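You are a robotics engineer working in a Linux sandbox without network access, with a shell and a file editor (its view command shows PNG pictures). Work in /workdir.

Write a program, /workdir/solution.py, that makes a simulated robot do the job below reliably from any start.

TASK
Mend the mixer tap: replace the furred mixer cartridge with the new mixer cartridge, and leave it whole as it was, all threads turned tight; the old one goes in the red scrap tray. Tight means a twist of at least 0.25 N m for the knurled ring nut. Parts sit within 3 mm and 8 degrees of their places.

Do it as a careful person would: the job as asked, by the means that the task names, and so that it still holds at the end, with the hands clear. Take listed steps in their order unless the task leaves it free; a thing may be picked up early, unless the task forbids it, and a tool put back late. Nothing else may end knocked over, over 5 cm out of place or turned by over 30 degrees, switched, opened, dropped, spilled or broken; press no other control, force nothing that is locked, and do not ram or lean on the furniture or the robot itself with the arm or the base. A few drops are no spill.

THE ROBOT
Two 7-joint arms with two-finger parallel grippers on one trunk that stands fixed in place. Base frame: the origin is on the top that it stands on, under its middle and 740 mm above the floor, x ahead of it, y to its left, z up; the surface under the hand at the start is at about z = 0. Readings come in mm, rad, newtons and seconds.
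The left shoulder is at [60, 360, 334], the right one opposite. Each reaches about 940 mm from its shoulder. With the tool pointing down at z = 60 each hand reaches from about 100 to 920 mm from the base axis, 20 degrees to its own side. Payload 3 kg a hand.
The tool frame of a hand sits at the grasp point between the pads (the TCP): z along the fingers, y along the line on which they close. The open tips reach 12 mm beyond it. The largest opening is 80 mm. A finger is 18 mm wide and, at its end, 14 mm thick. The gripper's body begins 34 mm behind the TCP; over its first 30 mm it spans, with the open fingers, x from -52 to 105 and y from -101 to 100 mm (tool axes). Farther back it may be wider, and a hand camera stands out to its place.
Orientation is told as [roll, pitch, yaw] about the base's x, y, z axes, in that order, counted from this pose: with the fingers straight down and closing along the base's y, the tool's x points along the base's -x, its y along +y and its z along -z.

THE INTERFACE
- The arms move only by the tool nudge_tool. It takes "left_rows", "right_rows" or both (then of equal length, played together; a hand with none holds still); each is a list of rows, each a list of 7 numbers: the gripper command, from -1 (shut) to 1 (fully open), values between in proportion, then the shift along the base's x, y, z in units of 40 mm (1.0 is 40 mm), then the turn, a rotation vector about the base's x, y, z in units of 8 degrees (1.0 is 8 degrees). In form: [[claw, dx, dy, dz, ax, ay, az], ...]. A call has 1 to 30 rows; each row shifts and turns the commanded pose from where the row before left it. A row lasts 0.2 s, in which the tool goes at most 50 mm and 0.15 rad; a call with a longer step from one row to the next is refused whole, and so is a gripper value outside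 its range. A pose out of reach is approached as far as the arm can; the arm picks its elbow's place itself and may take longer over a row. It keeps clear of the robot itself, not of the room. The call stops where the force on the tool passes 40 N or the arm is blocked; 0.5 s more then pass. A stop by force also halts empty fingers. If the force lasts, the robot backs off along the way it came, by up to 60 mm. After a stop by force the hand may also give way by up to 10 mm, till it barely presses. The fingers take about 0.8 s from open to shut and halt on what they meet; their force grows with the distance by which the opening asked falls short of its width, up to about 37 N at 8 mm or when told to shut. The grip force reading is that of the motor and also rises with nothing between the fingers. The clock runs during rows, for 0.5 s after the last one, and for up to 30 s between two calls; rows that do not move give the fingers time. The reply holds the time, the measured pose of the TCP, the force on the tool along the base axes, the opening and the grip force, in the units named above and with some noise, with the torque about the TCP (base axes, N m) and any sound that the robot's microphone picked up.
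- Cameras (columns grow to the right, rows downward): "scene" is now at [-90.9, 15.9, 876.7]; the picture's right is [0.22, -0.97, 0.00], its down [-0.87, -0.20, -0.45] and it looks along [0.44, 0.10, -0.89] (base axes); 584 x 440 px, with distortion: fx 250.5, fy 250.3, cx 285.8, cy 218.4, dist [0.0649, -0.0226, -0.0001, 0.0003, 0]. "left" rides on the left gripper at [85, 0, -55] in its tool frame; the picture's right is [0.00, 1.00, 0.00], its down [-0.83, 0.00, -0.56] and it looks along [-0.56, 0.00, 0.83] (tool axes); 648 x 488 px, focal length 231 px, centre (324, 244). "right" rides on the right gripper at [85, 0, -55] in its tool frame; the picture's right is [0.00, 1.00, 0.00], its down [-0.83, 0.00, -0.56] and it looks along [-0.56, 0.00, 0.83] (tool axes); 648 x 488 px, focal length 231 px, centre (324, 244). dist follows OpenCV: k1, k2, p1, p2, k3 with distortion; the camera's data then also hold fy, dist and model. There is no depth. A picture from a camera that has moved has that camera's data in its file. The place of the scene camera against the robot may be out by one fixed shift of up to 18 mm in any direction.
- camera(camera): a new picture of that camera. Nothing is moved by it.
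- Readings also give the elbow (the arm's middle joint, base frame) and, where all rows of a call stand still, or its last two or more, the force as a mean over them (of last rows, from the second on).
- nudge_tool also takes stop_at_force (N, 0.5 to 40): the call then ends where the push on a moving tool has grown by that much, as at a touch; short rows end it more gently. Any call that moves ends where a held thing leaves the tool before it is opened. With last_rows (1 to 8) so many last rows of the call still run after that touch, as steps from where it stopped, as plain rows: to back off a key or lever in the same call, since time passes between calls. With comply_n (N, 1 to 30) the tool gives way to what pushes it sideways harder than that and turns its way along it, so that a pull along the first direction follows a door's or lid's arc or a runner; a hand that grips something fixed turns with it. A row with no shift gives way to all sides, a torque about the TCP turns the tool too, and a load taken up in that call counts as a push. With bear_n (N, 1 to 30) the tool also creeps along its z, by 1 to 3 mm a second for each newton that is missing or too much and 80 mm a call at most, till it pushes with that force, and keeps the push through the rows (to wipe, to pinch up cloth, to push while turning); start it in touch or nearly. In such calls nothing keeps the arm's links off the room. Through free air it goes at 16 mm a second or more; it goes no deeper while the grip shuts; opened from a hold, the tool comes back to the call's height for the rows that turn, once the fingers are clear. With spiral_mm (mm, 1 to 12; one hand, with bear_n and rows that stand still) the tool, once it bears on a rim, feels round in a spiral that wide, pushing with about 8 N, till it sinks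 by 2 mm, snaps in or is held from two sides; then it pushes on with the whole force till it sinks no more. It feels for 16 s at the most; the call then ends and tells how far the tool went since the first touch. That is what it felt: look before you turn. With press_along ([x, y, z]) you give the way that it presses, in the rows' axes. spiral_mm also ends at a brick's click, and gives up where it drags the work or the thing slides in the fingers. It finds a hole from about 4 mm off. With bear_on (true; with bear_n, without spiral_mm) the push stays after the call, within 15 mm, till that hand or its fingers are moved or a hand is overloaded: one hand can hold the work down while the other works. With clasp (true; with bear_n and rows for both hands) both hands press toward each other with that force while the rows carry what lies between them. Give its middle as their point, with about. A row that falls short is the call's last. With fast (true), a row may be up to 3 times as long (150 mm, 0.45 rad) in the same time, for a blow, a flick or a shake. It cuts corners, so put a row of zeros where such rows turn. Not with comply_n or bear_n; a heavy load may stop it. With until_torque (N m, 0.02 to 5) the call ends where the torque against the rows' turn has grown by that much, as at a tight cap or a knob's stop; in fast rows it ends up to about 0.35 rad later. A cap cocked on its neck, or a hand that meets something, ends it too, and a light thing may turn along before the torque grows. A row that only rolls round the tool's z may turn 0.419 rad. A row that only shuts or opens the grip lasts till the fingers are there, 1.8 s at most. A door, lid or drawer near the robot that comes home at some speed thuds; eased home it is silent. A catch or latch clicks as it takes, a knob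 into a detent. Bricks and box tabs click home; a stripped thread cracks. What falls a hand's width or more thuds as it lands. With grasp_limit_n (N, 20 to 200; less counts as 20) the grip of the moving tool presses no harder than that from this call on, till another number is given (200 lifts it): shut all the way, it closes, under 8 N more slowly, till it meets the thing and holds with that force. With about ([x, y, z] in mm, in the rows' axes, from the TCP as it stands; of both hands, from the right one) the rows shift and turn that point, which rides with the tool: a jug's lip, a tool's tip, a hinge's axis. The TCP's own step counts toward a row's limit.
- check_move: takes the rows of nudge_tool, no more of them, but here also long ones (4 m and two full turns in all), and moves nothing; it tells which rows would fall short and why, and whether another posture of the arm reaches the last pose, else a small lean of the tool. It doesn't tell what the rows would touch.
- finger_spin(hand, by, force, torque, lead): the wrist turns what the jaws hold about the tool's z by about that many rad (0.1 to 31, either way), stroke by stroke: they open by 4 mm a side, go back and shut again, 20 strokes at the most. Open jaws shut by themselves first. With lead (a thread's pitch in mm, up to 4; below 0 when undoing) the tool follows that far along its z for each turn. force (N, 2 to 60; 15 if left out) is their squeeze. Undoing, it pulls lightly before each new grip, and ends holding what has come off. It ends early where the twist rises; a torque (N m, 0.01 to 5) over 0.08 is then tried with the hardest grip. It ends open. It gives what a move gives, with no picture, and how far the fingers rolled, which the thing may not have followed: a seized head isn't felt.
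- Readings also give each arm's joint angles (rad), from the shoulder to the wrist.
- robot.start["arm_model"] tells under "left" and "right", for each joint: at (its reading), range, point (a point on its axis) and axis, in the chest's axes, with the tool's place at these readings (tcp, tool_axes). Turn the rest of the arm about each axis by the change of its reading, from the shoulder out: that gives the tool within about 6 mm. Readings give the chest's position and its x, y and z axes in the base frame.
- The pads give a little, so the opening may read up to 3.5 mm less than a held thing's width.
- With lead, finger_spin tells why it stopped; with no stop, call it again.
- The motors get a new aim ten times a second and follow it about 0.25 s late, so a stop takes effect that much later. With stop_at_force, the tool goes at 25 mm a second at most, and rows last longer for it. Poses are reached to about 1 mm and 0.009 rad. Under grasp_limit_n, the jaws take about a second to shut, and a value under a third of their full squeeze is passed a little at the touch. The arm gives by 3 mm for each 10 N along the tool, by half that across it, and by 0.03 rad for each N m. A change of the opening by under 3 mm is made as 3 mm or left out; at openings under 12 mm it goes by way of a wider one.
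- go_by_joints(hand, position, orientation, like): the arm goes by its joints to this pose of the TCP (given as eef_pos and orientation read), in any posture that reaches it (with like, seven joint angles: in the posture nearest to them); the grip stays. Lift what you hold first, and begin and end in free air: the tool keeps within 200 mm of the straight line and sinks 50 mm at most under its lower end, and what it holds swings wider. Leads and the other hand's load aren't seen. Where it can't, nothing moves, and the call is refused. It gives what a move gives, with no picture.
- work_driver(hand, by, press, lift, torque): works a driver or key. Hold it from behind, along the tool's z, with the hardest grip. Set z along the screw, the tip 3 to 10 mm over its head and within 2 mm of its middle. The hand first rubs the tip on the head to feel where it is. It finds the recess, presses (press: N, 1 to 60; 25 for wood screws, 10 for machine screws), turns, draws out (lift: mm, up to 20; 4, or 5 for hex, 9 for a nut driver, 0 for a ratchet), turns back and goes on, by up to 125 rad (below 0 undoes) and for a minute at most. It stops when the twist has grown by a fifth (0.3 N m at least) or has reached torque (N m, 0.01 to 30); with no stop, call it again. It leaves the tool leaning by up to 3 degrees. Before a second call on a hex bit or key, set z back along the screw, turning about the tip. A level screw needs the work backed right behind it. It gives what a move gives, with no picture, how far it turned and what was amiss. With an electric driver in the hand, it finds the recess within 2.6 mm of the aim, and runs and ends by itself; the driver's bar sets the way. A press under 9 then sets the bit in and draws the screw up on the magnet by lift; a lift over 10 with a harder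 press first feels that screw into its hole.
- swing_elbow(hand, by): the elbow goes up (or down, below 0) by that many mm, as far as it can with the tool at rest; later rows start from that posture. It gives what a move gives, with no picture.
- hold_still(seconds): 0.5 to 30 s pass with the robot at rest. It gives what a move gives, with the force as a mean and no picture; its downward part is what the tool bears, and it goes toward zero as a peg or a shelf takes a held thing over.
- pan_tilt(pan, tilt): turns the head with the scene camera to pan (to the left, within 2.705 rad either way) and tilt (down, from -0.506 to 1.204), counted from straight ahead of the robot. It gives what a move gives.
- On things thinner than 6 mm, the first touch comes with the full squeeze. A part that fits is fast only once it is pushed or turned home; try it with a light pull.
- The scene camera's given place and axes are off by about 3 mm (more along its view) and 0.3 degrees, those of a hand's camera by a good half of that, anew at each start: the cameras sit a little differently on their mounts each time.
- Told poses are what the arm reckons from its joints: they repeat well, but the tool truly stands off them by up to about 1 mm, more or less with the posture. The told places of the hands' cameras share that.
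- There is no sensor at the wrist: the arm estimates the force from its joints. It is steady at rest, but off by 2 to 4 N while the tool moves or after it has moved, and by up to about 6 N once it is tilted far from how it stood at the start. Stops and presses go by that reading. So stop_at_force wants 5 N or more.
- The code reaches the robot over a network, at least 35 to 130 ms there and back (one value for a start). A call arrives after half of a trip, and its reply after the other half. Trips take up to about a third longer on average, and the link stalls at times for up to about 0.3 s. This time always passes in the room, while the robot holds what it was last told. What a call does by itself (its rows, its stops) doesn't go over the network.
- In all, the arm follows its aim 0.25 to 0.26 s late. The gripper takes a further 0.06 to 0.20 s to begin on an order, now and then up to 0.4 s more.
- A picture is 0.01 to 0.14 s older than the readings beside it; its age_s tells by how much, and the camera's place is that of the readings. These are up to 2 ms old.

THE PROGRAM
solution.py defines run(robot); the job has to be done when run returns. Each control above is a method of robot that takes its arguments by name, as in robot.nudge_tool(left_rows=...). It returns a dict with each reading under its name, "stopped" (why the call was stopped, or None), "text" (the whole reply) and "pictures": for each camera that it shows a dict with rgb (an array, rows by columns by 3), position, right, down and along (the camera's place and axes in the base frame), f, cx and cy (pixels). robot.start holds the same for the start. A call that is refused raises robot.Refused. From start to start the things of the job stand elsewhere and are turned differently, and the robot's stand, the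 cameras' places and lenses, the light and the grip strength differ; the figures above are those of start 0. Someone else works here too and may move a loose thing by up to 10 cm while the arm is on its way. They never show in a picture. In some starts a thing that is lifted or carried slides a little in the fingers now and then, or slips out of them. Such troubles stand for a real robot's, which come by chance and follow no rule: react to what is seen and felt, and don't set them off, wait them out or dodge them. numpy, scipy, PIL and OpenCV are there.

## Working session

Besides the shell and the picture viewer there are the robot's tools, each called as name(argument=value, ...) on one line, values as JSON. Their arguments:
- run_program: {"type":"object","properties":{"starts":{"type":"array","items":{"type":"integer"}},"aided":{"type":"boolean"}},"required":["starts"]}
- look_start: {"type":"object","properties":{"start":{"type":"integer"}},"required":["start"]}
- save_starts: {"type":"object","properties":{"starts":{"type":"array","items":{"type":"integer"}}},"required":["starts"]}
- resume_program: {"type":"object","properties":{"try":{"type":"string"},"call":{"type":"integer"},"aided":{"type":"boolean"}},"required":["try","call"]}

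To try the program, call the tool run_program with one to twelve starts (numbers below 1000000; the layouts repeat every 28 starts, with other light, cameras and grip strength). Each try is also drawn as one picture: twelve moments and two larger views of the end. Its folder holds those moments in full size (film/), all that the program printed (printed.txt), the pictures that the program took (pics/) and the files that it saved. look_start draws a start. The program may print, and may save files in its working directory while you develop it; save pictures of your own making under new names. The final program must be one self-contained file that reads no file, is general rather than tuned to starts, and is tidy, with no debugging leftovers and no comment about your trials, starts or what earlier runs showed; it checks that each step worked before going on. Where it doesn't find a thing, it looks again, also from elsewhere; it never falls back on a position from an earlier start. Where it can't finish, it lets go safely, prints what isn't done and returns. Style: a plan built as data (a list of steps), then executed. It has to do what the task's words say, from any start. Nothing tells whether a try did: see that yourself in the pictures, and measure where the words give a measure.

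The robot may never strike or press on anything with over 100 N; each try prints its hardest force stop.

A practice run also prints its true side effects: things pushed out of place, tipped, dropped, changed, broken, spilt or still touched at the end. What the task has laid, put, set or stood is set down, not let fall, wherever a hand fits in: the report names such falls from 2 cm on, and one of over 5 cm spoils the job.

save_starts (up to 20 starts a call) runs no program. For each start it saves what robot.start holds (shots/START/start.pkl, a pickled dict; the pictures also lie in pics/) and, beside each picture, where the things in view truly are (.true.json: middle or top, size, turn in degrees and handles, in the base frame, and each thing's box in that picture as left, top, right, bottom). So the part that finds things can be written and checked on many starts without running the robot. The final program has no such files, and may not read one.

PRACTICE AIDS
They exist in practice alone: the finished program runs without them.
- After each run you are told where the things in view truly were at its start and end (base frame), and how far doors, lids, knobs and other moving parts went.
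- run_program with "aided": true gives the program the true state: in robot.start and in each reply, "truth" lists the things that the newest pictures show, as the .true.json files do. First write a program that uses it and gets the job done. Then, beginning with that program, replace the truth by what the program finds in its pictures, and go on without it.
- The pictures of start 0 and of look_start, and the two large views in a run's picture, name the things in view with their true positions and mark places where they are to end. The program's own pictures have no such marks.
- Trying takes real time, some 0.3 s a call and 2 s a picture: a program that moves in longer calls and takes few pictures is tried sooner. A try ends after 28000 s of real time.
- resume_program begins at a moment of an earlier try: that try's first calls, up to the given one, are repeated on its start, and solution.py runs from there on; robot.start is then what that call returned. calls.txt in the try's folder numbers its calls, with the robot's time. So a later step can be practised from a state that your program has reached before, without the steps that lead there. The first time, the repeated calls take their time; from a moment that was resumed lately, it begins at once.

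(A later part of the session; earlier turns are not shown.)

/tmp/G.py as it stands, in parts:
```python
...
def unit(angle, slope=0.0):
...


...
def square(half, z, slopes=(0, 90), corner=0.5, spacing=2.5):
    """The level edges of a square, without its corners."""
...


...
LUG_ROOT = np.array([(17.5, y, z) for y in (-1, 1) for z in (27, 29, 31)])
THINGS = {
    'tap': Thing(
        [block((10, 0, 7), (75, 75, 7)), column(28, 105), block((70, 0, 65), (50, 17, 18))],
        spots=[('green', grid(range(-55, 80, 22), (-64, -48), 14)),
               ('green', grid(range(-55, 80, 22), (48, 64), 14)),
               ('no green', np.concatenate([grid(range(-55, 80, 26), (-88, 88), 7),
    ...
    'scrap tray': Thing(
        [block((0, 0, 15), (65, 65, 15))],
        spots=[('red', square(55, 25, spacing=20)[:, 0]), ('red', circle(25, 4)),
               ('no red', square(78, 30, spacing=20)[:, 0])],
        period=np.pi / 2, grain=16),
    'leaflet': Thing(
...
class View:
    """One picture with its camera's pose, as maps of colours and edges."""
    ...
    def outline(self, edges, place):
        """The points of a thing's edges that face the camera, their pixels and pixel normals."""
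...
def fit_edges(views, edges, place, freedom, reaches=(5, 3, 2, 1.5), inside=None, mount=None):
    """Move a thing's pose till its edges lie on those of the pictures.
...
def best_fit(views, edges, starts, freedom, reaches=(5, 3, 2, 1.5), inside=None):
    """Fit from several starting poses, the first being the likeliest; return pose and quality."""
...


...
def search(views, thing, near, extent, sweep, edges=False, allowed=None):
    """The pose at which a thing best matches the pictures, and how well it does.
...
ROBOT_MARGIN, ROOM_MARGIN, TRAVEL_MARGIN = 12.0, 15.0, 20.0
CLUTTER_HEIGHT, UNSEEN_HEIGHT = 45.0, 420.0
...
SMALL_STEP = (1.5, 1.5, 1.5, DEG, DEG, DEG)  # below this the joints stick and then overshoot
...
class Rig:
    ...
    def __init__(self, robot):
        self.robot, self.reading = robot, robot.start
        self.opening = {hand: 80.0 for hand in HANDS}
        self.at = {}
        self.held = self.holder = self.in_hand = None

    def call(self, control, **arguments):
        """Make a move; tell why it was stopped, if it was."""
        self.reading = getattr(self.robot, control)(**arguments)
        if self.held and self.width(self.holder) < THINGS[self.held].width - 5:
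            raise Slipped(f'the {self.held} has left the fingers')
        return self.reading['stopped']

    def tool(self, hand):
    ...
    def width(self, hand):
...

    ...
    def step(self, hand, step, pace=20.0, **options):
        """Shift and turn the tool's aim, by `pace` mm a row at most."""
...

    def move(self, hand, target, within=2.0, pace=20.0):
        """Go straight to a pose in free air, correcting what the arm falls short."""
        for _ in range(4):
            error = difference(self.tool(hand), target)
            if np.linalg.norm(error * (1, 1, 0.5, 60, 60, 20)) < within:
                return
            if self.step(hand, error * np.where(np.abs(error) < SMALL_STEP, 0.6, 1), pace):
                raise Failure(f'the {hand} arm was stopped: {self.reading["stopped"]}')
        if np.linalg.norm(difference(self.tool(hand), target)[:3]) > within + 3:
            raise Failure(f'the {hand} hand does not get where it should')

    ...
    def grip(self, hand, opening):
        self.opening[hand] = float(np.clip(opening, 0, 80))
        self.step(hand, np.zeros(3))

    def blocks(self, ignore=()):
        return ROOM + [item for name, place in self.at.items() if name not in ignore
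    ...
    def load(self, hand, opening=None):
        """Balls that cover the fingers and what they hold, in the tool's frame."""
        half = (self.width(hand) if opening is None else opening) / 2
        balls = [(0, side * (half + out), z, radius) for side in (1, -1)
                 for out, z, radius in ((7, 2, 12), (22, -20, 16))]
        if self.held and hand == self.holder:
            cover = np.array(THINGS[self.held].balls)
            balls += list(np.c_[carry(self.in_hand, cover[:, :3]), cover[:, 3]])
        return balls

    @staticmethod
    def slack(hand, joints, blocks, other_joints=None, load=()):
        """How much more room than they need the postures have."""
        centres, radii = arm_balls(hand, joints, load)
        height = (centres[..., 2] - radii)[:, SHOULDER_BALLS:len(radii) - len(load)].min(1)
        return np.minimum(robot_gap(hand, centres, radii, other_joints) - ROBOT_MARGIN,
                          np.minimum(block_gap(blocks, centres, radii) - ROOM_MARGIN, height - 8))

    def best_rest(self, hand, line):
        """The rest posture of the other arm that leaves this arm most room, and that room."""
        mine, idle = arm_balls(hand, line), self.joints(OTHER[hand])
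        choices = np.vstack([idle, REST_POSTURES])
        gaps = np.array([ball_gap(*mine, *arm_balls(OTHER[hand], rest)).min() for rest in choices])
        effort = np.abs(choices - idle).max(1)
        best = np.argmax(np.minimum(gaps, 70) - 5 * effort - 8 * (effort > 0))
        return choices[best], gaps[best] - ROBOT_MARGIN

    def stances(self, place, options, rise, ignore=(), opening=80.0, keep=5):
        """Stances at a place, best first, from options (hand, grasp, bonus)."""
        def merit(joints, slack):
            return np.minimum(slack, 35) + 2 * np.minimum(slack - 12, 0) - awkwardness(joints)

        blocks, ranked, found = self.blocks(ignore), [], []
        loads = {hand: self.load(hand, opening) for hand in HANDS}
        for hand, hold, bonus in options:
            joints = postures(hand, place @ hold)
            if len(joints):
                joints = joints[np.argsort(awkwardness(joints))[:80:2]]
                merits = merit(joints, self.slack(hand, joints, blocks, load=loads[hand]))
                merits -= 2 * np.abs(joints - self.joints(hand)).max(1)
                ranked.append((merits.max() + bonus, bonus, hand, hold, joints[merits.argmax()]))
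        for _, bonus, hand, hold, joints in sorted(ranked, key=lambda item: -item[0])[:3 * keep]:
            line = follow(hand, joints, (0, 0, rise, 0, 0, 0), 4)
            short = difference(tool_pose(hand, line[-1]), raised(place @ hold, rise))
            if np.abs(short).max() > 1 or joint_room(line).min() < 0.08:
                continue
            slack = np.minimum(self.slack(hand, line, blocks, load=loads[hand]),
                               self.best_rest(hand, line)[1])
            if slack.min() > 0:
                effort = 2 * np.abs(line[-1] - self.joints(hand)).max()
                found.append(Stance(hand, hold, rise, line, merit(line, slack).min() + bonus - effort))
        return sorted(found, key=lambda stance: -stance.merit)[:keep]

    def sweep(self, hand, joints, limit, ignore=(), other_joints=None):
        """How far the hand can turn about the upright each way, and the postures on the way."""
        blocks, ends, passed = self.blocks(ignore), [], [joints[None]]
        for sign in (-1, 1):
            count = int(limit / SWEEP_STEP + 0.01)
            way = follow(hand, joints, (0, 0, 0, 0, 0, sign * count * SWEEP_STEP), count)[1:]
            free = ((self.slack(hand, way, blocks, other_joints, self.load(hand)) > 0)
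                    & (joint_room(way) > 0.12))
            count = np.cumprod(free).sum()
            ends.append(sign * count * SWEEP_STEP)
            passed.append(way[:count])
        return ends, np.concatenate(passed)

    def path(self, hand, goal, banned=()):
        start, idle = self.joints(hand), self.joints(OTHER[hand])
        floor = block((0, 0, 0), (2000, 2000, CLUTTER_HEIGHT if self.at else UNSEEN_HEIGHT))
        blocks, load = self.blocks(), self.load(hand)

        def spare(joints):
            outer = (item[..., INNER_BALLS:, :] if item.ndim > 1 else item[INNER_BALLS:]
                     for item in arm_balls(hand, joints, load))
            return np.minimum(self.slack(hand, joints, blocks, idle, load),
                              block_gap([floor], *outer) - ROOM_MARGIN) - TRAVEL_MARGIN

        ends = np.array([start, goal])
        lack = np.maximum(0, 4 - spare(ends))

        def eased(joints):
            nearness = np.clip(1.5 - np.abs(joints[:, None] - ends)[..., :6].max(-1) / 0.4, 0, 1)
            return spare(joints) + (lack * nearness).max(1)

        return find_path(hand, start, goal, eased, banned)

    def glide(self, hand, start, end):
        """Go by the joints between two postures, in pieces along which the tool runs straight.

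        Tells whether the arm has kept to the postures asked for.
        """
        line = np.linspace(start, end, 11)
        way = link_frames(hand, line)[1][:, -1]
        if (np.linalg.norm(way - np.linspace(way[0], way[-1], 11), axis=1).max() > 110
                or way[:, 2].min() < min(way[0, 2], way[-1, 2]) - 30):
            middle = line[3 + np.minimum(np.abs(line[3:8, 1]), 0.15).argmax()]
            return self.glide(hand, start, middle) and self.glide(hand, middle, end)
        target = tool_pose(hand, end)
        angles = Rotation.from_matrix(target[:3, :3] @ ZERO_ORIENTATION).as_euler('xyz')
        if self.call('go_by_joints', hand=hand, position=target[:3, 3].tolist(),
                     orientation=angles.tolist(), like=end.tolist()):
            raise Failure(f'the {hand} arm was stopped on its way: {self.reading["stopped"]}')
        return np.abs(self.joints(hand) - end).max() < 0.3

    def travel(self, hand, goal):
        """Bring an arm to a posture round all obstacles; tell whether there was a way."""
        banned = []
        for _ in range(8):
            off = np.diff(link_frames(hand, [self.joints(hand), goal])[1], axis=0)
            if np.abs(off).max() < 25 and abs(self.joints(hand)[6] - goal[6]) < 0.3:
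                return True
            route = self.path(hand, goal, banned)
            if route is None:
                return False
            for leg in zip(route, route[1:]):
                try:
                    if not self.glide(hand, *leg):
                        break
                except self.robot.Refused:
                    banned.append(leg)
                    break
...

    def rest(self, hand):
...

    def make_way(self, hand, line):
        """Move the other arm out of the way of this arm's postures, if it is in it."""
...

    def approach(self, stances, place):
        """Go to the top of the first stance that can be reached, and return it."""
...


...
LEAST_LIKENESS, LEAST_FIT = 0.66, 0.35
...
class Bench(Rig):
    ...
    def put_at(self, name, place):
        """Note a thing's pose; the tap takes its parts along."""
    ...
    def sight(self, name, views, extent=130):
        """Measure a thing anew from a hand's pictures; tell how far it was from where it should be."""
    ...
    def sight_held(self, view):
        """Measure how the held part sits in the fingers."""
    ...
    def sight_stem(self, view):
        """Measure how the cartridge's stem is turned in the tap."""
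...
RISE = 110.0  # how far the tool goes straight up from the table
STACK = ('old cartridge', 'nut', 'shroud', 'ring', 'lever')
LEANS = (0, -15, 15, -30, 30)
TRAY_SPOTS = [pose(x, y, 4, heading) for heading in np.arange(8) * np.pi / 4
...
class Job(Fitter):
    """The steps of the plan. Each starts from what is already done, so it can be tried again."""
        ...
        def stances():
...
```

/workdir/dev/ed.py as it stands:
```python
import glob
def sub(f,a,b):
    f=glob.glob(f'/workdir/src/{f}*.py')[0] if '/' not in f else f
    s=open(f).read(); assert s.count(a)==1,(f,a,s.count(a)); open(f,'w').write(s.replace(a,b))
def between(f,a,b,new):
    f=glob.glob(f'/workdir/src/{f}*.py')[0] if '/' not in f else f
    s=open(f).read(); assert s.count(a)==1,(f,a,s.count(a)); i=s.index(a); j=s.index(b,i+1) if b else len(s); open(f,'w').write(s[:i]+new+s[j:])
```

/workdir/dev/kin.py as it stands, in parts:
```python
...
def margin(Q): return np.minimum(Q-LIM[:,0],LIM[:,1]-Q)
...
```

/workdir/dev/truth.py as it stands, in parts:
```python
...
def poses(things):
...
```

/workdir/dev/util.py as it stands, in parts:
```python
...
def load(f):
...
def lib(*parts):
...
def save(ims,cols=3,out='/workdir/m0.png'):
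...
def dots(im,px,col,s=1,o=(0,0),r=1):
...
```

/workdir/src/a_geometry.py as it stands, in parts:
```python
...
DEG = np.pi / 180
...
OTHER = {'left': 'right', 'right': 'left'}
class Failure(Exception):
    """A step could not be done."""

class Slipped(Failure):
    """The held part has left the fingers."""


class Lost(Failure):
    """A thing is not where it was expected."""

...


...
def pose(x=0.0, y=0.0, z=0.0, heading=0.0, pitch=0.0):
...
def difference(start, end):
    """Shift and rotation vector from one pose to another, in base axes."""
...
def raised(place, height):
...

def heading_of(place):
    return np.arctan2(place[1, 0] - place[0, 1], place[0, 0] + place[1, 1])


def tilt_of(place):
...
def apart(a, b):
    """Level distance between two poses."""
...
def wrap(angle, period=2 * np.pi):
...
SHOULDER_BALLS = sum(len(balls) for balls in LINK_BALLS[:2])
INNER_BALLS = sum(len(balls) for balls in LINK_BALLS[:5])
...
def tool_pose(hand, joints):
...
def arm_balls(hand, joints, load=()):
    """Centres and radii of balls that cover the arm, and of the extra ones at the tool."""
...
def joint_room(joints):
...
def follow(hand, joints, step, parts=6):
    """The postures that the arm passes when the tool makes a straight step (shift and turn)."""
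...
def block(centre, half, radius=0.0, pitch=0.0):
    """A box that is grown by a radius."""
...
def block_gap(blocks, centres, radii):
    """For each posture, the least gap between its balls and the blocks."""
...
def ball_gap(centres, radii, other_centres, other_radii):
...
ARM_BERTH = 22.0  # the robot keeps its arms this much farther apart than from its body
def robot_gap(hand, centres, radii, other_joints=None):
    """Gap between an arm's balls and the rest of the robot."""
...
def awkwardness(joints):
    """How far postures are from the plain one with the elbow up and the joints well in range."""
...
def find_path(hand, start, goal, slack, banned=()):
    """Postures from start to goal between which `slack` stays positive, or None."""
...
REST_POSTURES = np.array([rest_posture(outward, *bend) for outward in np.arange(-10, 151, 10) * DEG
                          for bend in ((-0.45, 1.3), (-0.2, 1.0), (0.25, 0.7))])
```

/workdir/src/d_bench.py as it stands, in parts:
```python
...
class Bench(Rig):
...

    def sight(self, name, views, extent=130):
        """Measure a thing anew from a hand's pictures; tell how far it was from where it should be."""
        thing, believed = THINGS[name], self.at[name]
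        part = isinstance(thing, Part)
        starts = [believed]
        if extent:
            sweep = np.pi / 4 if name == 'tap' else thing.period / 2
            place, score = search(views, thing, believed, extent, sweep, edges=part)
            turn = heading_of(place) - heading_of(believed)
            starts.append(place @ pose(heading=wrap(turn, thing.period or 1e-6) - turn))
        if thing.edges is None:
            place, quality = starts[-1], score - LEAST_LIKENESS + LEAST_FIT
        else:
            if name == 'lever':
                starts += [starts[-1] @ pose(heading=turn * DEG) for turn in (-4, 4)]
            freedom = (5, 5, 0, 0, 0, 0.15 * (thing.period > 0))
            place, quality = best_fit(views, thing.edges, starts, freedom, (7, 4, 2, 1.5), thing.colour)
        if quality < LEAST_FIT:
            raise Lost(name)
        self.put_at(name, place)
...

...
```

View /workdir/m0.png

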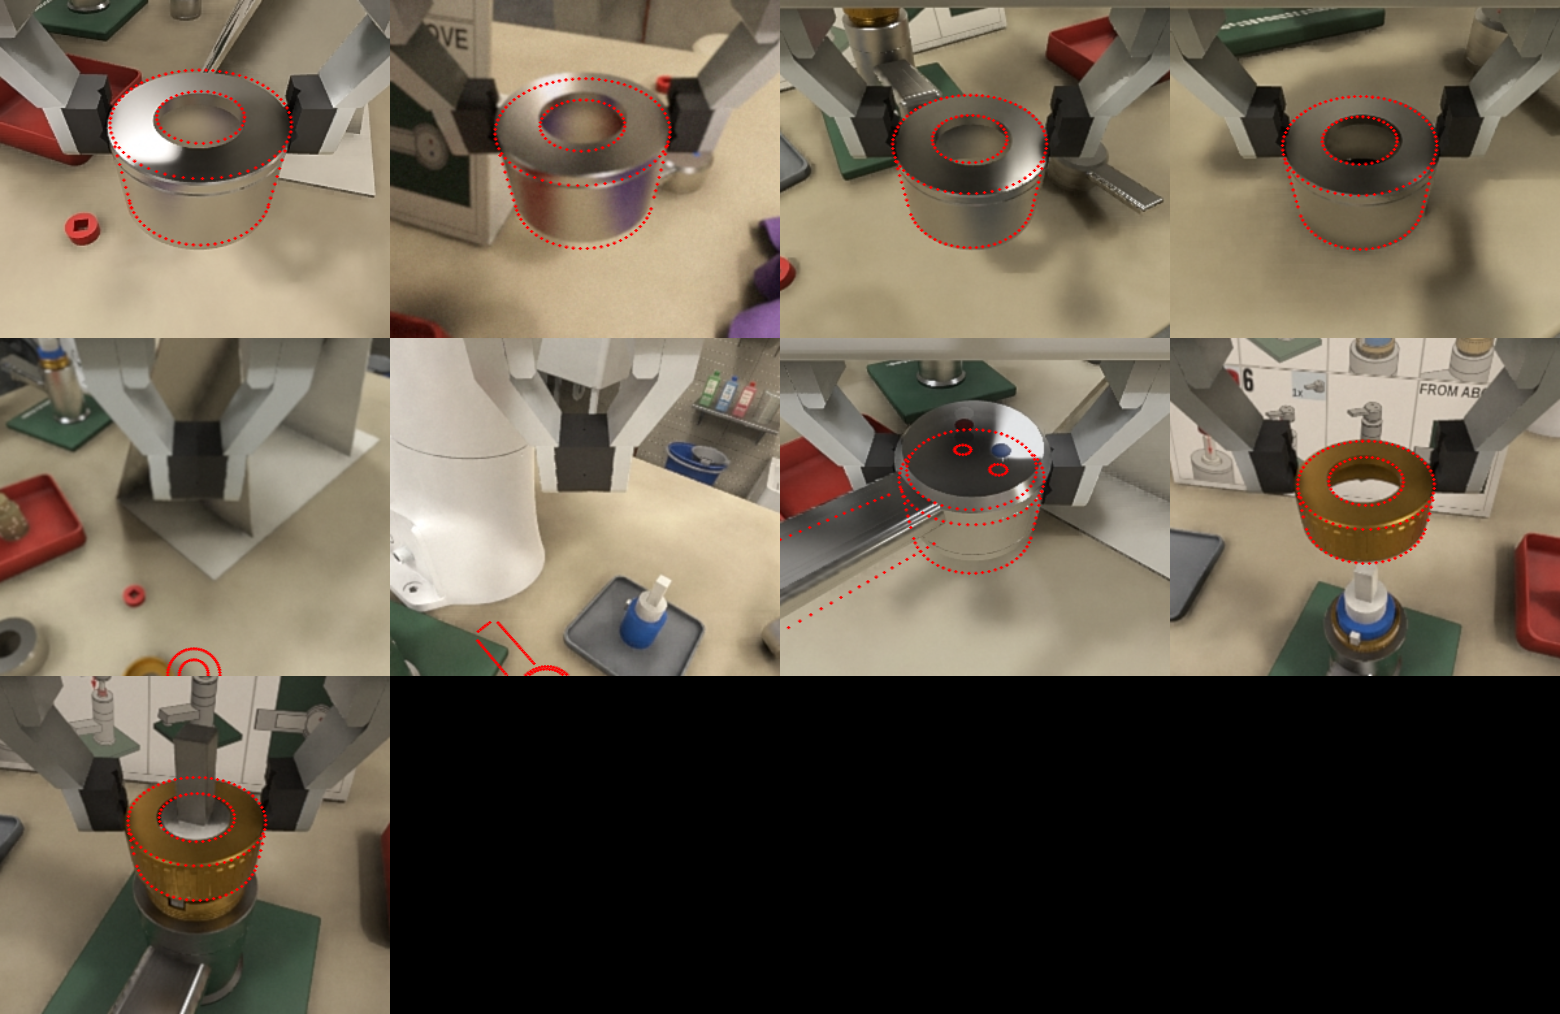

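```bash
cd /workdir && cat > dev/t33.py <<'E'
import sys; sys.path.insert(0,'/workdir/dev')
from util import *; from pv import records; from truth import poses
from multiprocessing import Pool
G=lib(); DEG=G.DEG
np.set_printoptions(precision=1,suppress=True,linewidth=200)
D=pickle.load(open('data/held.pkl','rb'))
def one(k):
    run,p,t=D[k]; name=p['held']; b=p['tool']@p['in_hand']; e=t[:3]-b[:3,3]
    if abs(e[2])>30: return None
    if name!='lever': b=G.raised(b,e[2]) if abs(e[2])>3 else b
    d=(0,3,7,10)[k%4]
    job=G.Job.__new__(G.Job); job.held=name; job.holder='right'; job.tool=lambda h:p['tool']; job.in_hand=np.linalg.inv(p['tool'])@G.raised(b,d)
    v=G.View(load(p['file']),p['mount'])
    job.sight_held(v); r=p['tool']@job.in_hand
    q=G.fit_edges([v],G.THINGS[name].edges,r,(.1,.1,.1,0,0,0),(1.5,))[2]
    return name,d,np.r_[r[:3,3]-t[:3],G.wrap(G.heading_of(r)-t[3],G.THINGS[name].period or 1e-6)/DEG,G.tilt_of(r)/DEG-t[4]],q,run,p['n'],t[4]
R=[r for r in Pool(2).map(one,range(len(D))) if r]
for name in G.STACK+('new cartridge',):
    E=np.array([r[2] for r in R if r[0]==name]); Q=np.array([r[3] for r in R if r[0]==name])
    print(name,len(E),'rms',np.sqrt((E**2).mean(0)),'max',abs(E).max(0),'q',np.percentile(Q*100,[0,10,50]))
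for r in R:
    if abs(r[2][:3]).max()>2.5 or abs(r[2][3:]).max()>3: print(r[4][5:],r[5],r[0],r[1],r[2],'q%.2f'%r[3],r[6])
E
cat > /tmp/e1.py <<'E'
import sys; sys.path.insert(0,'/workdir/dev')
from ed import *
between('d_', "    def sight_held(", "    def sight_stem(", '''    def sight_held(self, view):
        """Measure how the held part sits in the fingers; it may have slid down or sagged."""
        part, tool, lever = THINGS[self.held], self.tool(self.holder), self.held == 'lever'
        starts = [raised(tool @ self.in_hand, -slide) @ pose(heading=turn * DEG)
                  for slide in (0, 3, 6, 9, 12) for turn in ((0, -4, 4) if lever else (0,))]
        place, quality = best_fit([view], part.edges, starts, (1.5, 1.5, 3, *np.array((0.04, 0.04, 0.1)) * lever))
        if quality > LEAST_FIT:
            self.in_hand = np.linalg.inv(tool) @ place

''')
E
python3 /tmp/e1.py; export OMP_NUM_THREADS=1 OPENBLAS_NUM_THREADS=1; time python3 dev/t33.py
```

```text
old cartridge 22 rms [0.7 0.7 0.5 0.4 0.3] max [1.6 1.5 1.2 1.2 0.8] q [54.8 56.9 67.5]
nut 47 rms [0.9 1.  0.7 0.  0.5] max [1.8 2.  1.8 0.  2. ] q [64.  70.5 87.3]
shroud 45 rms [0.9 1.  0.8 0.  0.3] max [2.5 2.2 1.8 0.  0.9] q [46.9 57.2 66.8]
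ring 44 rms [0.8 0.7 0.5 2.9 0.2] max [ 2.2  1.7  1.3 15.8  0.9] q [66.6 78.  90.8]
lever 46 rms [0.8 1.1 1.9 0.7 0.4] max [1.8 2.6 8.9 3.4 1.2] q [60.4 70.6 80.1]
new cartridge 26 rms [0.8 0.8 0.4 0.4 0.3] max [1.4 1.7 0.9 0.6 0.8] q [60.1 62.5 74.1]
023_start20 60 ring 3 [ 0.9 -0.2 -0.4 -3.   0. ] q0.67 0.0
024_start11 60 ring 10 [ 1.  -1.  -0.4 -3.1  0.2] q0.93 0.0
024_start17 64 ring 7 [ 2.2 -0.6  1.1 -8.7  0.2] q0.73 0.0
024_start17 80 shroud 10 [ 2.5  0.   1.   0.  -0.9] q0.67 1.0
025_start14 44 lever 0 [-0.7  1.4  8.9 -0.   0.5] q0.84 6.0
025_start14 64 ring 3 [-0.3  0.5 -0.8 -5.   0.3] q0.87 0.0
025_start25 42 lever 3 [ 0.2 -2.4  1.8 -3.4 -0.1] q0.60 2.0
025_start25 477 lever 7 [ 0.3 -2.6  0.4  0.6  0.3] q0.87 0.0
025_start8 61 ring 7 [-0.9  0.3  0.  15.8  0.2] q0.74 0.0
real	2m15.373s
user	3m52.004s
sys	0m30.251s
```

```bash
cd /workdir && cat > /tmp/e1.py <<'E'
import sys; sys.path.insert(0,'/workdir/dev')
from ed import *
between('d_', "    def sight_held(", "    def sight_stem(", '''    def sight_held(self, view):
        """Measure how the held part sits in the fingers; it may have slid down or sagged."""
        part, tool = THINGS[self.held], self.tool(self.holder)
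        sag, turn = 0.04 * (self.held == 'lever'), 0.08 * (part.period > 0)
        starts = [raised(tool @ self.in_hand, -slide) for slide in (0, 4, 8, 12)]
        place, quality = best_fit([view], part.edges, starts, (1.5, 1.5, 3, sag, sag, turn), (6, 4, 2, 1.5))
        if quality > LEAST_FIT:
            self.in_hand = np.linalg.inv(tool) @ place

''')
E
python3 /tmp/e1.py; export OMP_NUM_THREADS=1 OPENBLAS_NUM_THREADS=1; time python3 dev/t33.py
```

```text
old cartridge 22 rms [0.7 0.7 0.5 0.9 0.3] max [1.6 1.5 1.3 2.1 0.8] q [56.2 56.8 68. ]
nut 47 rms [0.9 1.  0.7 0.  0.5] max [1.8 2.  1.8 0.  2. ] q [64.7 70.  87.3]
shroud 45 rms [0.9 1.  0.8 0.  0.3] max [2.5 2.2 1.8 0.  0.9] q [46.9 56.7 66.7]
ring 44 rms [0.8 0.7 0.5 0.6 0.2] max [2.2 1.6 1.3 2.7 0.9] q [65.5 83.7 91.2]
lever 46 rms [0.8 1.1 1.9 0.9 0.4] max [1.8 2.6 9.  4.1 1. ] q [57.2 66.3 78.4]
new cartridge 26 rms [0.7 0.8 0.4 1.6 0.3] max [1.4 1.7 0.9 5.4 0.8] q [59.5 63.1 74.9]
024_start1 41 lever 3 [ 0.1 -0.   1.8 -4.1  0.6] q0.65 2.0
024_start17 80 shroud 10 [ 2.5  0.   1.   0.  -0.9] q0.67 1.0
025_start14 44 lever 0 [-0.6  1.2  9.  -3.1  0.3] q0.66 6.0
025_start25 221 new cartridge 7 [ 1.2 -1.1  0.   5.4 -0.8] q0.63 1.0
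025_start25 223 new cartridge 10 [ 0.6 -0.8 -0.3  5.  -0.8] q0.68 1.0
025_start25 477 lever 7 [ 0.3 -2.6  0.4  0.6  0.3] q0.87 0.0
real	1m25.700s
user	2m23.842s
sys	0m19.904s
```

```bash
cd /workdir && cat > /tmp/e1.py <<'E'
import sys; sys.path.insert(0,'/workdir/dev')
from ed import *
# ---- rig
sub('c_', """        self.held = self.holder = self.in_hand = None

    def call(self, control, **arguments):
        \"\"\"Make a move; tell why it was stopped, if it was.\"\"\"
        self.reading = getattr(self.robot, control)(**arguments)
        if self.held and self.width(self.holder) < THINGS[self.held].width - 5:
            raise Slipped(f'the {self.held} has left the fingers')
        return self.reading['stopped']
""", """        self.astray = {}  # parts that have to be looked for, and where they were last
        self.held = self.holder = self.in_hand = self.held_width = None
        self.aim, self.missed = None, []  # the tool pose last aimed at, and those that failed

    def call(self, control, **arguments):
        \"\"\"Make a move; tell why it was stopped, if it was.\"\"\"
        self.reading = getattr(self.robot, control)(**arguments)
        if self.held and self.width(self.holder) < self.held_width - 5:
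            name, self.held = self.held, None
            self.astray[name] = self.tool(self.holder) @ self.in_hand
            raise Failure(f'the {name} has left the fingers')
        return self.reading['stopped']
""")
sub('c_', """        self.step(hand, np.zeros(3))

    def blocks(self, ignore=()):""", """        if self.step(hand, np.zeros(3)):
            self.step(hand, np.zeros(3))

    def blocks(self, ignore=()):""")
sub('c_', "((7, 2, 12), (22, -20, 16))", "((7, 1, 10), (22, -20, 16))")
sub('c_', "        return balls\n", "        return np.array(balls, float)\n")
between('c_', "    @staticmethod\n    def slack(", "    def stances(", '''    @staticmethod
    def slack(hand, joints, blocks, load, other_joints=None):
        """How much more room than they need the postures have; the load needs no margin."""
        centres, radii = arm_balls(hand, joints, load)
        links = len(radii) - len(load)
        height = (centres[..., 2] - radii)[:, SHOULDER_BALLS:links].min(1)
        room = block_gap(blocks, centres, radii + ROOM_MARGIN * (np.arange(len(radii)) < links))
        return np.min([robot_gap(hand, centres, radii, other_joints) - ROBOT_MARGIN, room, height - 8], 0)

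    def best_rest(self, hand, line):
        """The rest posture of the other arm that leaves this arm most room, and that room."""
        idle = self.joints(OTHER[hand])
        choices = np.vstack([idle, REST_POSTURES])
        centres, radii = arm_balls(hand, line)
        gaps = ball_gap(centres.reshape(1, -1, 3), np.tile(radii, len(line)),
                        *arm_balls(OTHER[hand], choices)) - ARM_BERTH - ROBOT_MARGIN
        effort = np.abs(choices - idle).max(1)
        best = np.argmax(np.minimum(gaps, 45) - 5 * effort - 8 * (effort > 0))
        return choices[best], gaps[best]

''')
sub('c_', """            if len(joints):
                joints = joints[np.argsort(awkwardness(joints))[:80:2]]
                merits = merit(joints, self.slack(hand, joints, blocks, load=loads[hand]))
""", """            if len(joints):
                bonus -= 40 * sum(np.abs(difference(missed, place @ hold) * (1, 1, 1, 60, 60, 60)).max() < 12
                                  for missed in self.missed)
                joints = joints[np.argsort(awkwardness(joints))[:80:2]]
                merits = merit(joints, self.slack(hand, joints, blocks, loads[hand]))
""")
sub('c_', """            slack = np.minimum(self.slack(hand, line, blocks, load=loads[hand]),
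                               self.best_rest(hand, line)[1])
""", """            slack = np.minimum(self.slack(hand, line, blocks, loads[hand]), self.best_rest(hand, line)[1])
""")
sub('c_', "self.slack(hand, way, blocks, other_joints, self.load(hand))", "self.slack(hand, way, blocks, self.load(hand), other_joints)")
between('c_', "    def path(", "    def glide(", '''    def leeway(self, hand, goal):
        """A function that tells what room postures have to spare on the way to a goal.

        Near both ends it asks for no more room than these have.
        """
        start, idle = self.joints(hand), self.joints(OTHER[hand])
        floor = block((0, 0, 0), (2000, 2000, CLUTTER_HEIGHT if self.at else UNSEEN_HEIGHT))
        blocks, load = self.blocks(), self.load(hand) + (0, 0, 0, 8)

        def spare(joints):
            centres, radii = arm_balls(hand, joints, load)
            height = block_gap([floor], centres[:, INNER_BALLS:], radii[INNER_BALLS:]) - ROOM_MARGIN
            return np.minimum(self.slack(hand, joints, blocks, load, idle), height) - TRAVEL_MARGIN

        ends = np.array([start, goal])
        lack = np.maximum(0, 4 - spare(ends))

        def eased(joints):
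            nearness = np.clip(1.5 - np.abs(joints[:, None] - ends)[..., :6].max(-1) / 0.4, 0, 1)
            return spare(joints) + (lack * nearness).max(1)

        return eased

    def slide(self, hand, goal):
        """Carry the tool to a posture on a level and a sloping line; tell whether there was such a way."""
        start, leeway = self.joints(hand), self.leeway(hand, goal)
        direct = difference(self.tool(hand), tool_pose(hand, goal))
        angle = np.linalg.norm(direct[3:])
        other_way = np.r_[direct[:3], direct[3:] * (1 - 2 * np.pi / max(angle, 1.0))]
        for share, whole in product((0, 0.5, 1), (direct, other_way)[:1 + (angle > 1)]):
            level = share * whole * (1, 1, 0, 1, 1, 1)
            legs = [leg for leg in (level, whole - level)[::-1 if whole[2] > 0 else 1] if leg.any()]
            way = start[None]
            for leg in legs:
                way = np.vstack([way, follow(hand, way[-1], leg, len(self.rows(hand, leg, 25)))])
            if (np.abs(way[-1] - goal).max() < 0.45 and np.abs(np.diff(way, axis=0)).max() < 0.3
                    and joint_room(way).min() > 0.08 and leeway(way).min() > 0):
                for leg in legs:
                    self.push_on(hand, leg)
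                return np.abs(self.joints(hand) - goal).max() < 0.6
        return False

''')
sub('c_', "route = self.path(hand, goal, banned)", "route = find_path(hand, self.joints(hand), goal, self.leeway(hand, goal), banned)")
sub('c_', """    def move(self, hand, target, within=2.0, pace=20.0):""", """    def push_on(self, hand, step, pace=20.0):
        \"\"\"Make a step that nothing should stop.\"\"\"
        if self.step(hand, step, pace):
            raise Failure(f'the {hand} arm was stopped: {self.reading["stopped"]}')

    def move(self, hand, target, within=2.0):""")
sub('c_', """            if self.step(hand, error * np.where(np.abs(error) < SMALL_STEP, 0.6, 1), pace):
                raise Failure(f'the {hand} arm was stopped: {self.reading["stopped"]}')
""", """            self.push_on(hand, error * np.where(np.abs(error) < SMALL_STEP, 0.6, 1))
""")
between('c_', "    def approach(", None, '''    def reach(self, hand, goal):
        """Bring an arm to a posture, gently if it carries a part; tell whether there was a way."""
        return (self.held and hand == self.holder and self.slide(hand, goal) or self.travel(hand, goal)
                or self.rest(OTHER[hand]) and self.travel(hand, goal))

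    def allows(self, hand, step):
        """Whether the robot would make a step in full."""
        rows = self.rows(hand, step, 40)
        return 'short' not in self.robot.check_move(**{hand + '_rows': rows})['text']

    def approach(self, stances, place):
        """Go to the top of the first stance that can be reached, and return it."""
        for stance in stances:
            hand, self.aim = stance.hand, place @ stance.hold
            if self.make_way(hand, stance.line) and self.reach(hand, stance.line[-1]):
                self.move(hand, raised(self.aim, stance.rise))
                if self.allows(hand, (0, 0, -stance.rise)):
                    return stance
            self.missed.append(self.aim)
        raise Failure('no arm can get there')
''')
between('a_', "class Slipped(", "class Lost(", "")
between('d_', "    def sight_held(", "    def sight_stem(", '''    def sight_held(self, view):
        """Measure how the held part sits in the fingers; it may have slid down or sagged."""
        part, tool, lever = THINGS[self.held], self.tool(self.holder), self.held == 'lever'
        starts = [raised(tool @ self.in_hand, -slide) @ pose(heading=turn * DEG)
                  for slide in (0, 4, 8, 12) for turn in (0, -4, 4)[:1 + 2 * lever]]
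        freedom = (1.5, 1.5, 3, 0.04 * lever, 0.04 * lever, 0.08 * (self.held in ON_STEM))
        place, quality = best_fit([view], part.edges, starts, freedom, (6, 4, 2, 1.5))
        if quality > LEAST_FIT:
            self.in_hand = np.linalg.inv(tool) @ place

''')
sub('b1', "THINGS = {", "STACK = ('old cartridge', 'nut', 'shroud', 'ring', 'lever')  # the parts on the tap, from below\nON_STEM = ('ring', 'lever')  # those with a square hole\nTHINGS = {")
sub('e_', "STACK = ('old cartridge', 'nut', 'shroud', 'ring', 'lever')\n", "")
sub('b1', "        [block((0, 0, 15), (65, 65, 15))],\n", "        [block(62 * unit(k * np.pi / 2) + (0, 0, 15), ((3, 65, 15), (65, 3, 15))[k % 2]) for k in range(4)],\n")
sub('b1', "        period=np.pi / 2, grain=16),", "        edges=[square(64, 29, corner=14, spacing=4), square(63, 2, (0, -90), corner=14, spacing=4)],\n        period=np.pi / 2, colour='red', grain=16),")
E
python3 /tmp/e1.py
cat > dev/t34.py <<'E'
import sys; sys.path.insert(0,'/workdir/dev')
from util import *; from pv import records; from truth import poses
G=lib(); DEG=G.DEG
np.set_printoptions(precision=1,suppress=True,linewidth=200)
D=pickle.load(open('data/held.pkl','rb')); ims=[]
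for run,p,t in D:
    if p['held']!='old cartridge': continue
    T=poses(p['truth']).get('scrap tray')
    if T is None: continue
    v=G.View(load(p['file']),p['mount']); job=G.Job.__new__(G.Job); job.at=dict(p['at']); 
    try: job.sight('scrap tray',[v])
    except G.Lost: print('lost',run)
    r=job.at['scrap tray']; q=G.fit_edges([v],G.THINGS['scrap tray'].edges,r,(.1,.1,0,0,0,0),(1.5,),'red')[2]
    print(run[5:],(r[:2,3]-T[:2]),'%.1f q%.2f'%(G.wrap(G.heading_of(r)-T[3],np.pi/2)/DEG,q),end=' | ')
    im=load(p['file'])['rgb'].copy(); dots(im,v.outline(G.THINGS['scrap tray'].edges,G.pose(*T[:2],0,T[3]))[1],(0,255,0),1,(0,0),1); ims.append(np.ascontiguousarray(im[60:400,120:530][::-1,::-1]))
save(ims[::5][:3],3)
E
python3 dev/t34.py
```

```text
023_start0 [-1.1 -3.1] 0.3 q0.61 | 023_start12 [ 1.7 -1.4] 0.4 q0.74 | 023_start12 [ 1.2 -1.8] 0.5 q0.82 | lost runs/023_start20
023_start20 [-11.8  -4.8] -3.6 q0.00 | 023_start20 [4.2 1.1] 0.4 q0.52 | 023_start9 [-0.6  0.6] -0.2 q0.69 | 024_start0 [-0.4  0.8] 0.5 q0.57 | 024_start1 [ 1.6 -0.3] 0.5 q0.81 | 024_start11 [ 1.2 -0.8] 0.4 q0.54 | 024_start2 [-1.7 -1.1] -0.2 q0.48 | 024_start20 [ 1.9 -1. ] 0.4 q0.71 | 024_start20 [ 1.9 -1.5] 0.4 q0.73 | 024_start4 [-1.6  1.7] 0.3 q0.66 | 025_start13 [1.1 1.6] -0.4 q0.56 | 025_start14 [ 0.7 -1.3] -0.4 q0.86 | 025_start15 [ 0.6 -1.8] -0.0 q0.86 | 025_start21 [1.7 2.1] 0.0 q0.54 | 025_start22 [ 1.3 -2.9] 0.5 q0.57 | 025_start24 [ 1.3 -1.4] 0.1 q0.75 | 025_start25 [-0.3 -1.8] 0.4 q0.79 | 025_start27 [-0.9  0.8] -0.1 q0.76 | 025_start7 [-0.7 -1.3] -0.4 q0.62 | 
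```

View /workdir/m0.png

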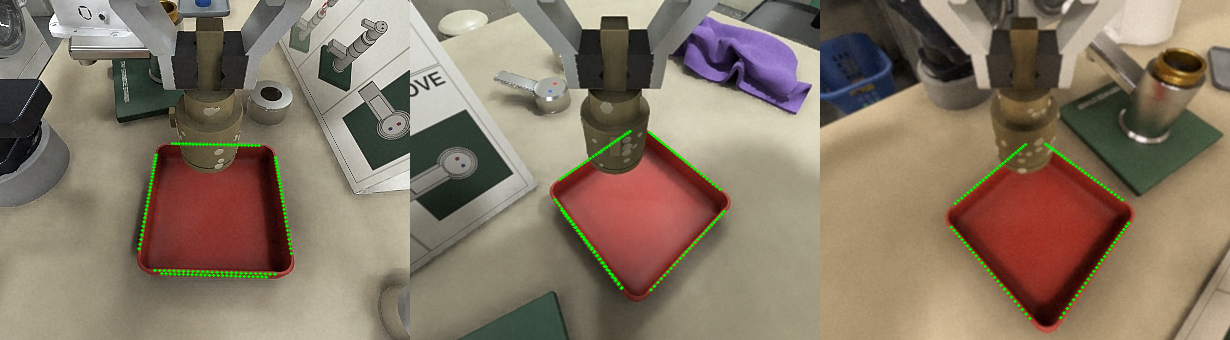

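```bash
cd /workdir && cat > /tmp/e1.py <<'E'
import sys; sys.path.insert(0,'/workdir/dev')
from ed import *
sub('b1', "        edges=[square(64, 29, corner=14, spacing=4), square(63, 2, (0, -90), corner=14, spacing=4)],\n        period=np.pi / 2, colour='red', grain=16),",
 "        edges=[square(65, 29, (-5, 75), corner=14, spacing=3)], period=np.pi / 2, colour='red', grain=16),")
between('d_', "    def sight(self", "    def sight_held(", '''    def sight(self, name, views, extent=130):
        """Measure a thing anew from a hand's pictures; tell how far it was from where it should be."""
        thing, believed = THINGS[name], self.at[name]
        starts, reaches = [believed], (7, 4, 2, 1.5)
        if extent:
            sweep = np.pi / 4 if name == 'tap' else thing.period / 2
            place = search(views, thing, believed, extent, sweep, edges=not thing.colour)[0]
            starts.append(place)
            reaches = (16,) * bool(thing.colour) + reaches
        if name == 'lever':
            starts += [turned(starts[-1], turn * DEG) for turn in (-4, 4)]
        freedom = (5, 5, 0, 0, 0, 0.15 * (thing.period > 0))
        place, quality = best_fit(views, thing.edges, starts, freedom, reaches, thing.colour)
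        if quality < LEAST_FIT:
            raise Lost(name)
        self.put_at(name, place)
        return max(apart(place, believed), 30 * abs(difference(believed, place)[5]))

''')
sub('a_', "def heading_of(", '''def turned(place, angle):
    """A pose turned on the spot about the upright."""
    return pose(*place[:3, 3], angle) @ pose(*-place[:3, 3]) @ place


def heading_of(''')
E
python3 /tmp/e1.py; python3 dev/t34.py
```

```text
023_start0 [-0.  -2.2] 0.5 q0.74 | 023_start12 [ 0.7 -0.2] 0.4 q0.75 | 023_start12 [ 0.2 -0.7] 0.5 q0.78 | 023_start20 [1.7 0.1] 0.4 q0.75 | 023_start20 [3.3 0.2] 0.4 q0.64 | 023_start9 [0.5 1.5] -0.2 q0.74 | 024_start0 [ 0.5 -0.2] 0.3 q0.70 | 024_start1 [0.4 0.8] 0.4 q0.84 | 024_start11 [ 4.7 -1.5] 0.5 q0.69 | 024_start2 [-0.7 -1.3] -0.1 q0.76 | 024_start20 [ 0.9 -0.1] 0.4 q0.62 | 024_start20 [ 0.8 -0.5] 0.4 q0.56 | 024_start4 [-0.1  1.2] 0.3 q0.67 | 025_start13 [ 3.4 -0.3] -0.4 q0.71 | 025_start14 [-0.4 -0.1] -0.5 q0.84 | 025_start15 [-0.4 -0.6] -0.1 q0.84 | 025_start21 [2.  1.3] 0.0 q0.76 | 025_start22 [ 1.8 -1.7] 0.6 q0.83 | 025_start24 [ 0.3 -0.3] 0.0 q0.84 | 025_start25 [ 0.3 -0.7] 0.5 q0.52 | 025_start27 [0.7 1. ] -0.1 q0.79 | 025_start7 [-2.  -0.8] -0.3 q0.66 | 
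```

```bash
cd /workdir && grep -B6 "^FAILED" runs/025_start21/log.txt | cut -c1-200 | head -9; n=$(grep -B8 -m1 "^FAILED" runs/025_start21/log.txt | grep PIC | tail -1 | sed 's/#\([0-9]*\).*/\1/'); H=70 S=4 python3 dev/pv.py runs/025_start21 ring $n; grep -A8 ">> check_on_tap" runs/02[345]*/log.txt | grep "      fit" | grep -v " 0.0 h.*-> .* 0.0 h" | sed 's/.*start//; s/\/log.txt- *fit//' | awk '{printf "%s z%s->%s %s; ", $1,$4,$10,$13}' | cut -c1-2500
```

```text
#457 nudge r g47 d[ 0.3  3.7 12.5] r[ 0.29 -0.05  0.03] n1  -> t767.9 p[229.5 174.5 190.8] o[ -0.29   0.   134.07] F[ 0.4 -1.2  1.4] M0.0 w46.8  
#458 PIC right tap(229,173,0,h-205,t0) new c(229,173,75,h-207,t0) ring(230,174,127,h-207,t0) lever(440,-28,0,h33,t0) nut(229,173,99,h-147,t0) shrou(229,173,93,h-205,t0) scrap(237,-58,0,h-149,t0) leafl
      fit [229.4 174.0 0.0 h155.3 t0.0] -> [229.6 173.9 0.0 h155.3 t0.0] q0.73 
    sight [229.6 173.9 0.0 h155.3 t0.0] moved 0.2 ERR tap: 0.7 0.5 0.0 0.3 tilt 0 0.1s
      fit [229.6 173.9 127.0 h153.8 t0.0] -> [229.6 173.9 125.8 h149.9 t0.0] q0.35 
#459 nudge r g47 d[ 0.   0.  24.2] r[0. 0. 0.] n2  -> t769.1 p[229.7 173.8 214.2] o[ -0.29   0.   134.07] F[ 2.2 -1.9 -1.8] M0.02 w46.8  
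FAILED Failure('the ring does not sit in its place') ['install:1469', 'check_on_tap:1400']
12 z75.0->74.7 q0.70; 12 z103.8->105.2 q0.76; 12 z99.0->100.8 q0.78; 12 z93.0->93.8 q0.79; 12 z127.0->127.3 q0.75; 9 z75.0->75.3 q0.65; 9 z103.8->104.4 q0.75; 9 z99.0->101.0 q0.74; 9 z93.0->94.2 q0.65; 9 z127.0->128.1 q0.66; 9 z132.0->133.5 q0.81; 11 z75.0->74.3 q0.72; 11 z103.8->103.2 q0.72; 11 z99.0->98.4 q0.69; 11 z93.0->92.5 q0.76; 11 z127.0->126.3 q0.44; 11 z132.0->132.8 q0.63; 2 z75.0->75.5 q0.56; 20 z75.0->74.6 q0.56; 20 z103.8->103.3 q0.60; 20 z99.0->99.2 q0.56; 4 z75.0->75.6 q0.63; 4 z103.8->103.4 q0.61; 4 z99.0->98.7 q0.59; 13 z75.0->75.4 q0.54; 13 z103.8->103.6 q0.59; 13 z99.0->99.4 q0.59; 13 z93.0->92.9 q0.56; 13 z127.0->127.0 q0.68; 13 z132.0->133.6 q0.51; 14 z75.0->74.5 q0.64; 14 z103.8->102.8 q0.64; 14 z99.0->98.5 q0.68; 14 z93.0->92.2 q0.67; 14 z127.0->126.7 q0.67; 14 z132.0->132.5 q0.54; 21 z75.0->74.4 q0.58; 21 z103.8->103.2 q0.59; 21 z99.0->98.5 q0.59; 21 z93.0->92.3 q0.52; 21 z127.0->125.8 q0.35; 21 z127.0->126.6 q0.40; 21 z132.0->132.9 q0.62; 22 z75.0->74.9 q0.57; 24 z75.0->74.2 q0.67; 24 z103.8->103.5 q0.55; 24 z99.0->98.2 q0.60; 24 z93.0->92.2 q0.61; 24 z127.0->126.6 q0.67; 24 z132.0->133.0 q0.44; 25 z75.0->74.2 q0.68; 25 z103.8->102.7 q0.55; 25 z99.0->97.6 q0.52; 25 z93.0->91.5 q0.56; 25 z127.0->125.1 q0.38; 25 z132.0->131.9 q0.36; 27 z75.0->74.7 q0.69; 27 z103.8->103.2 q0.59; 27 z99.0->98.8 q0.59; 27 z93.0->91.8 q0.46; 27 z127.0->126.8 q0.70; 27 z132.0->134.1 q0.50; 
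```

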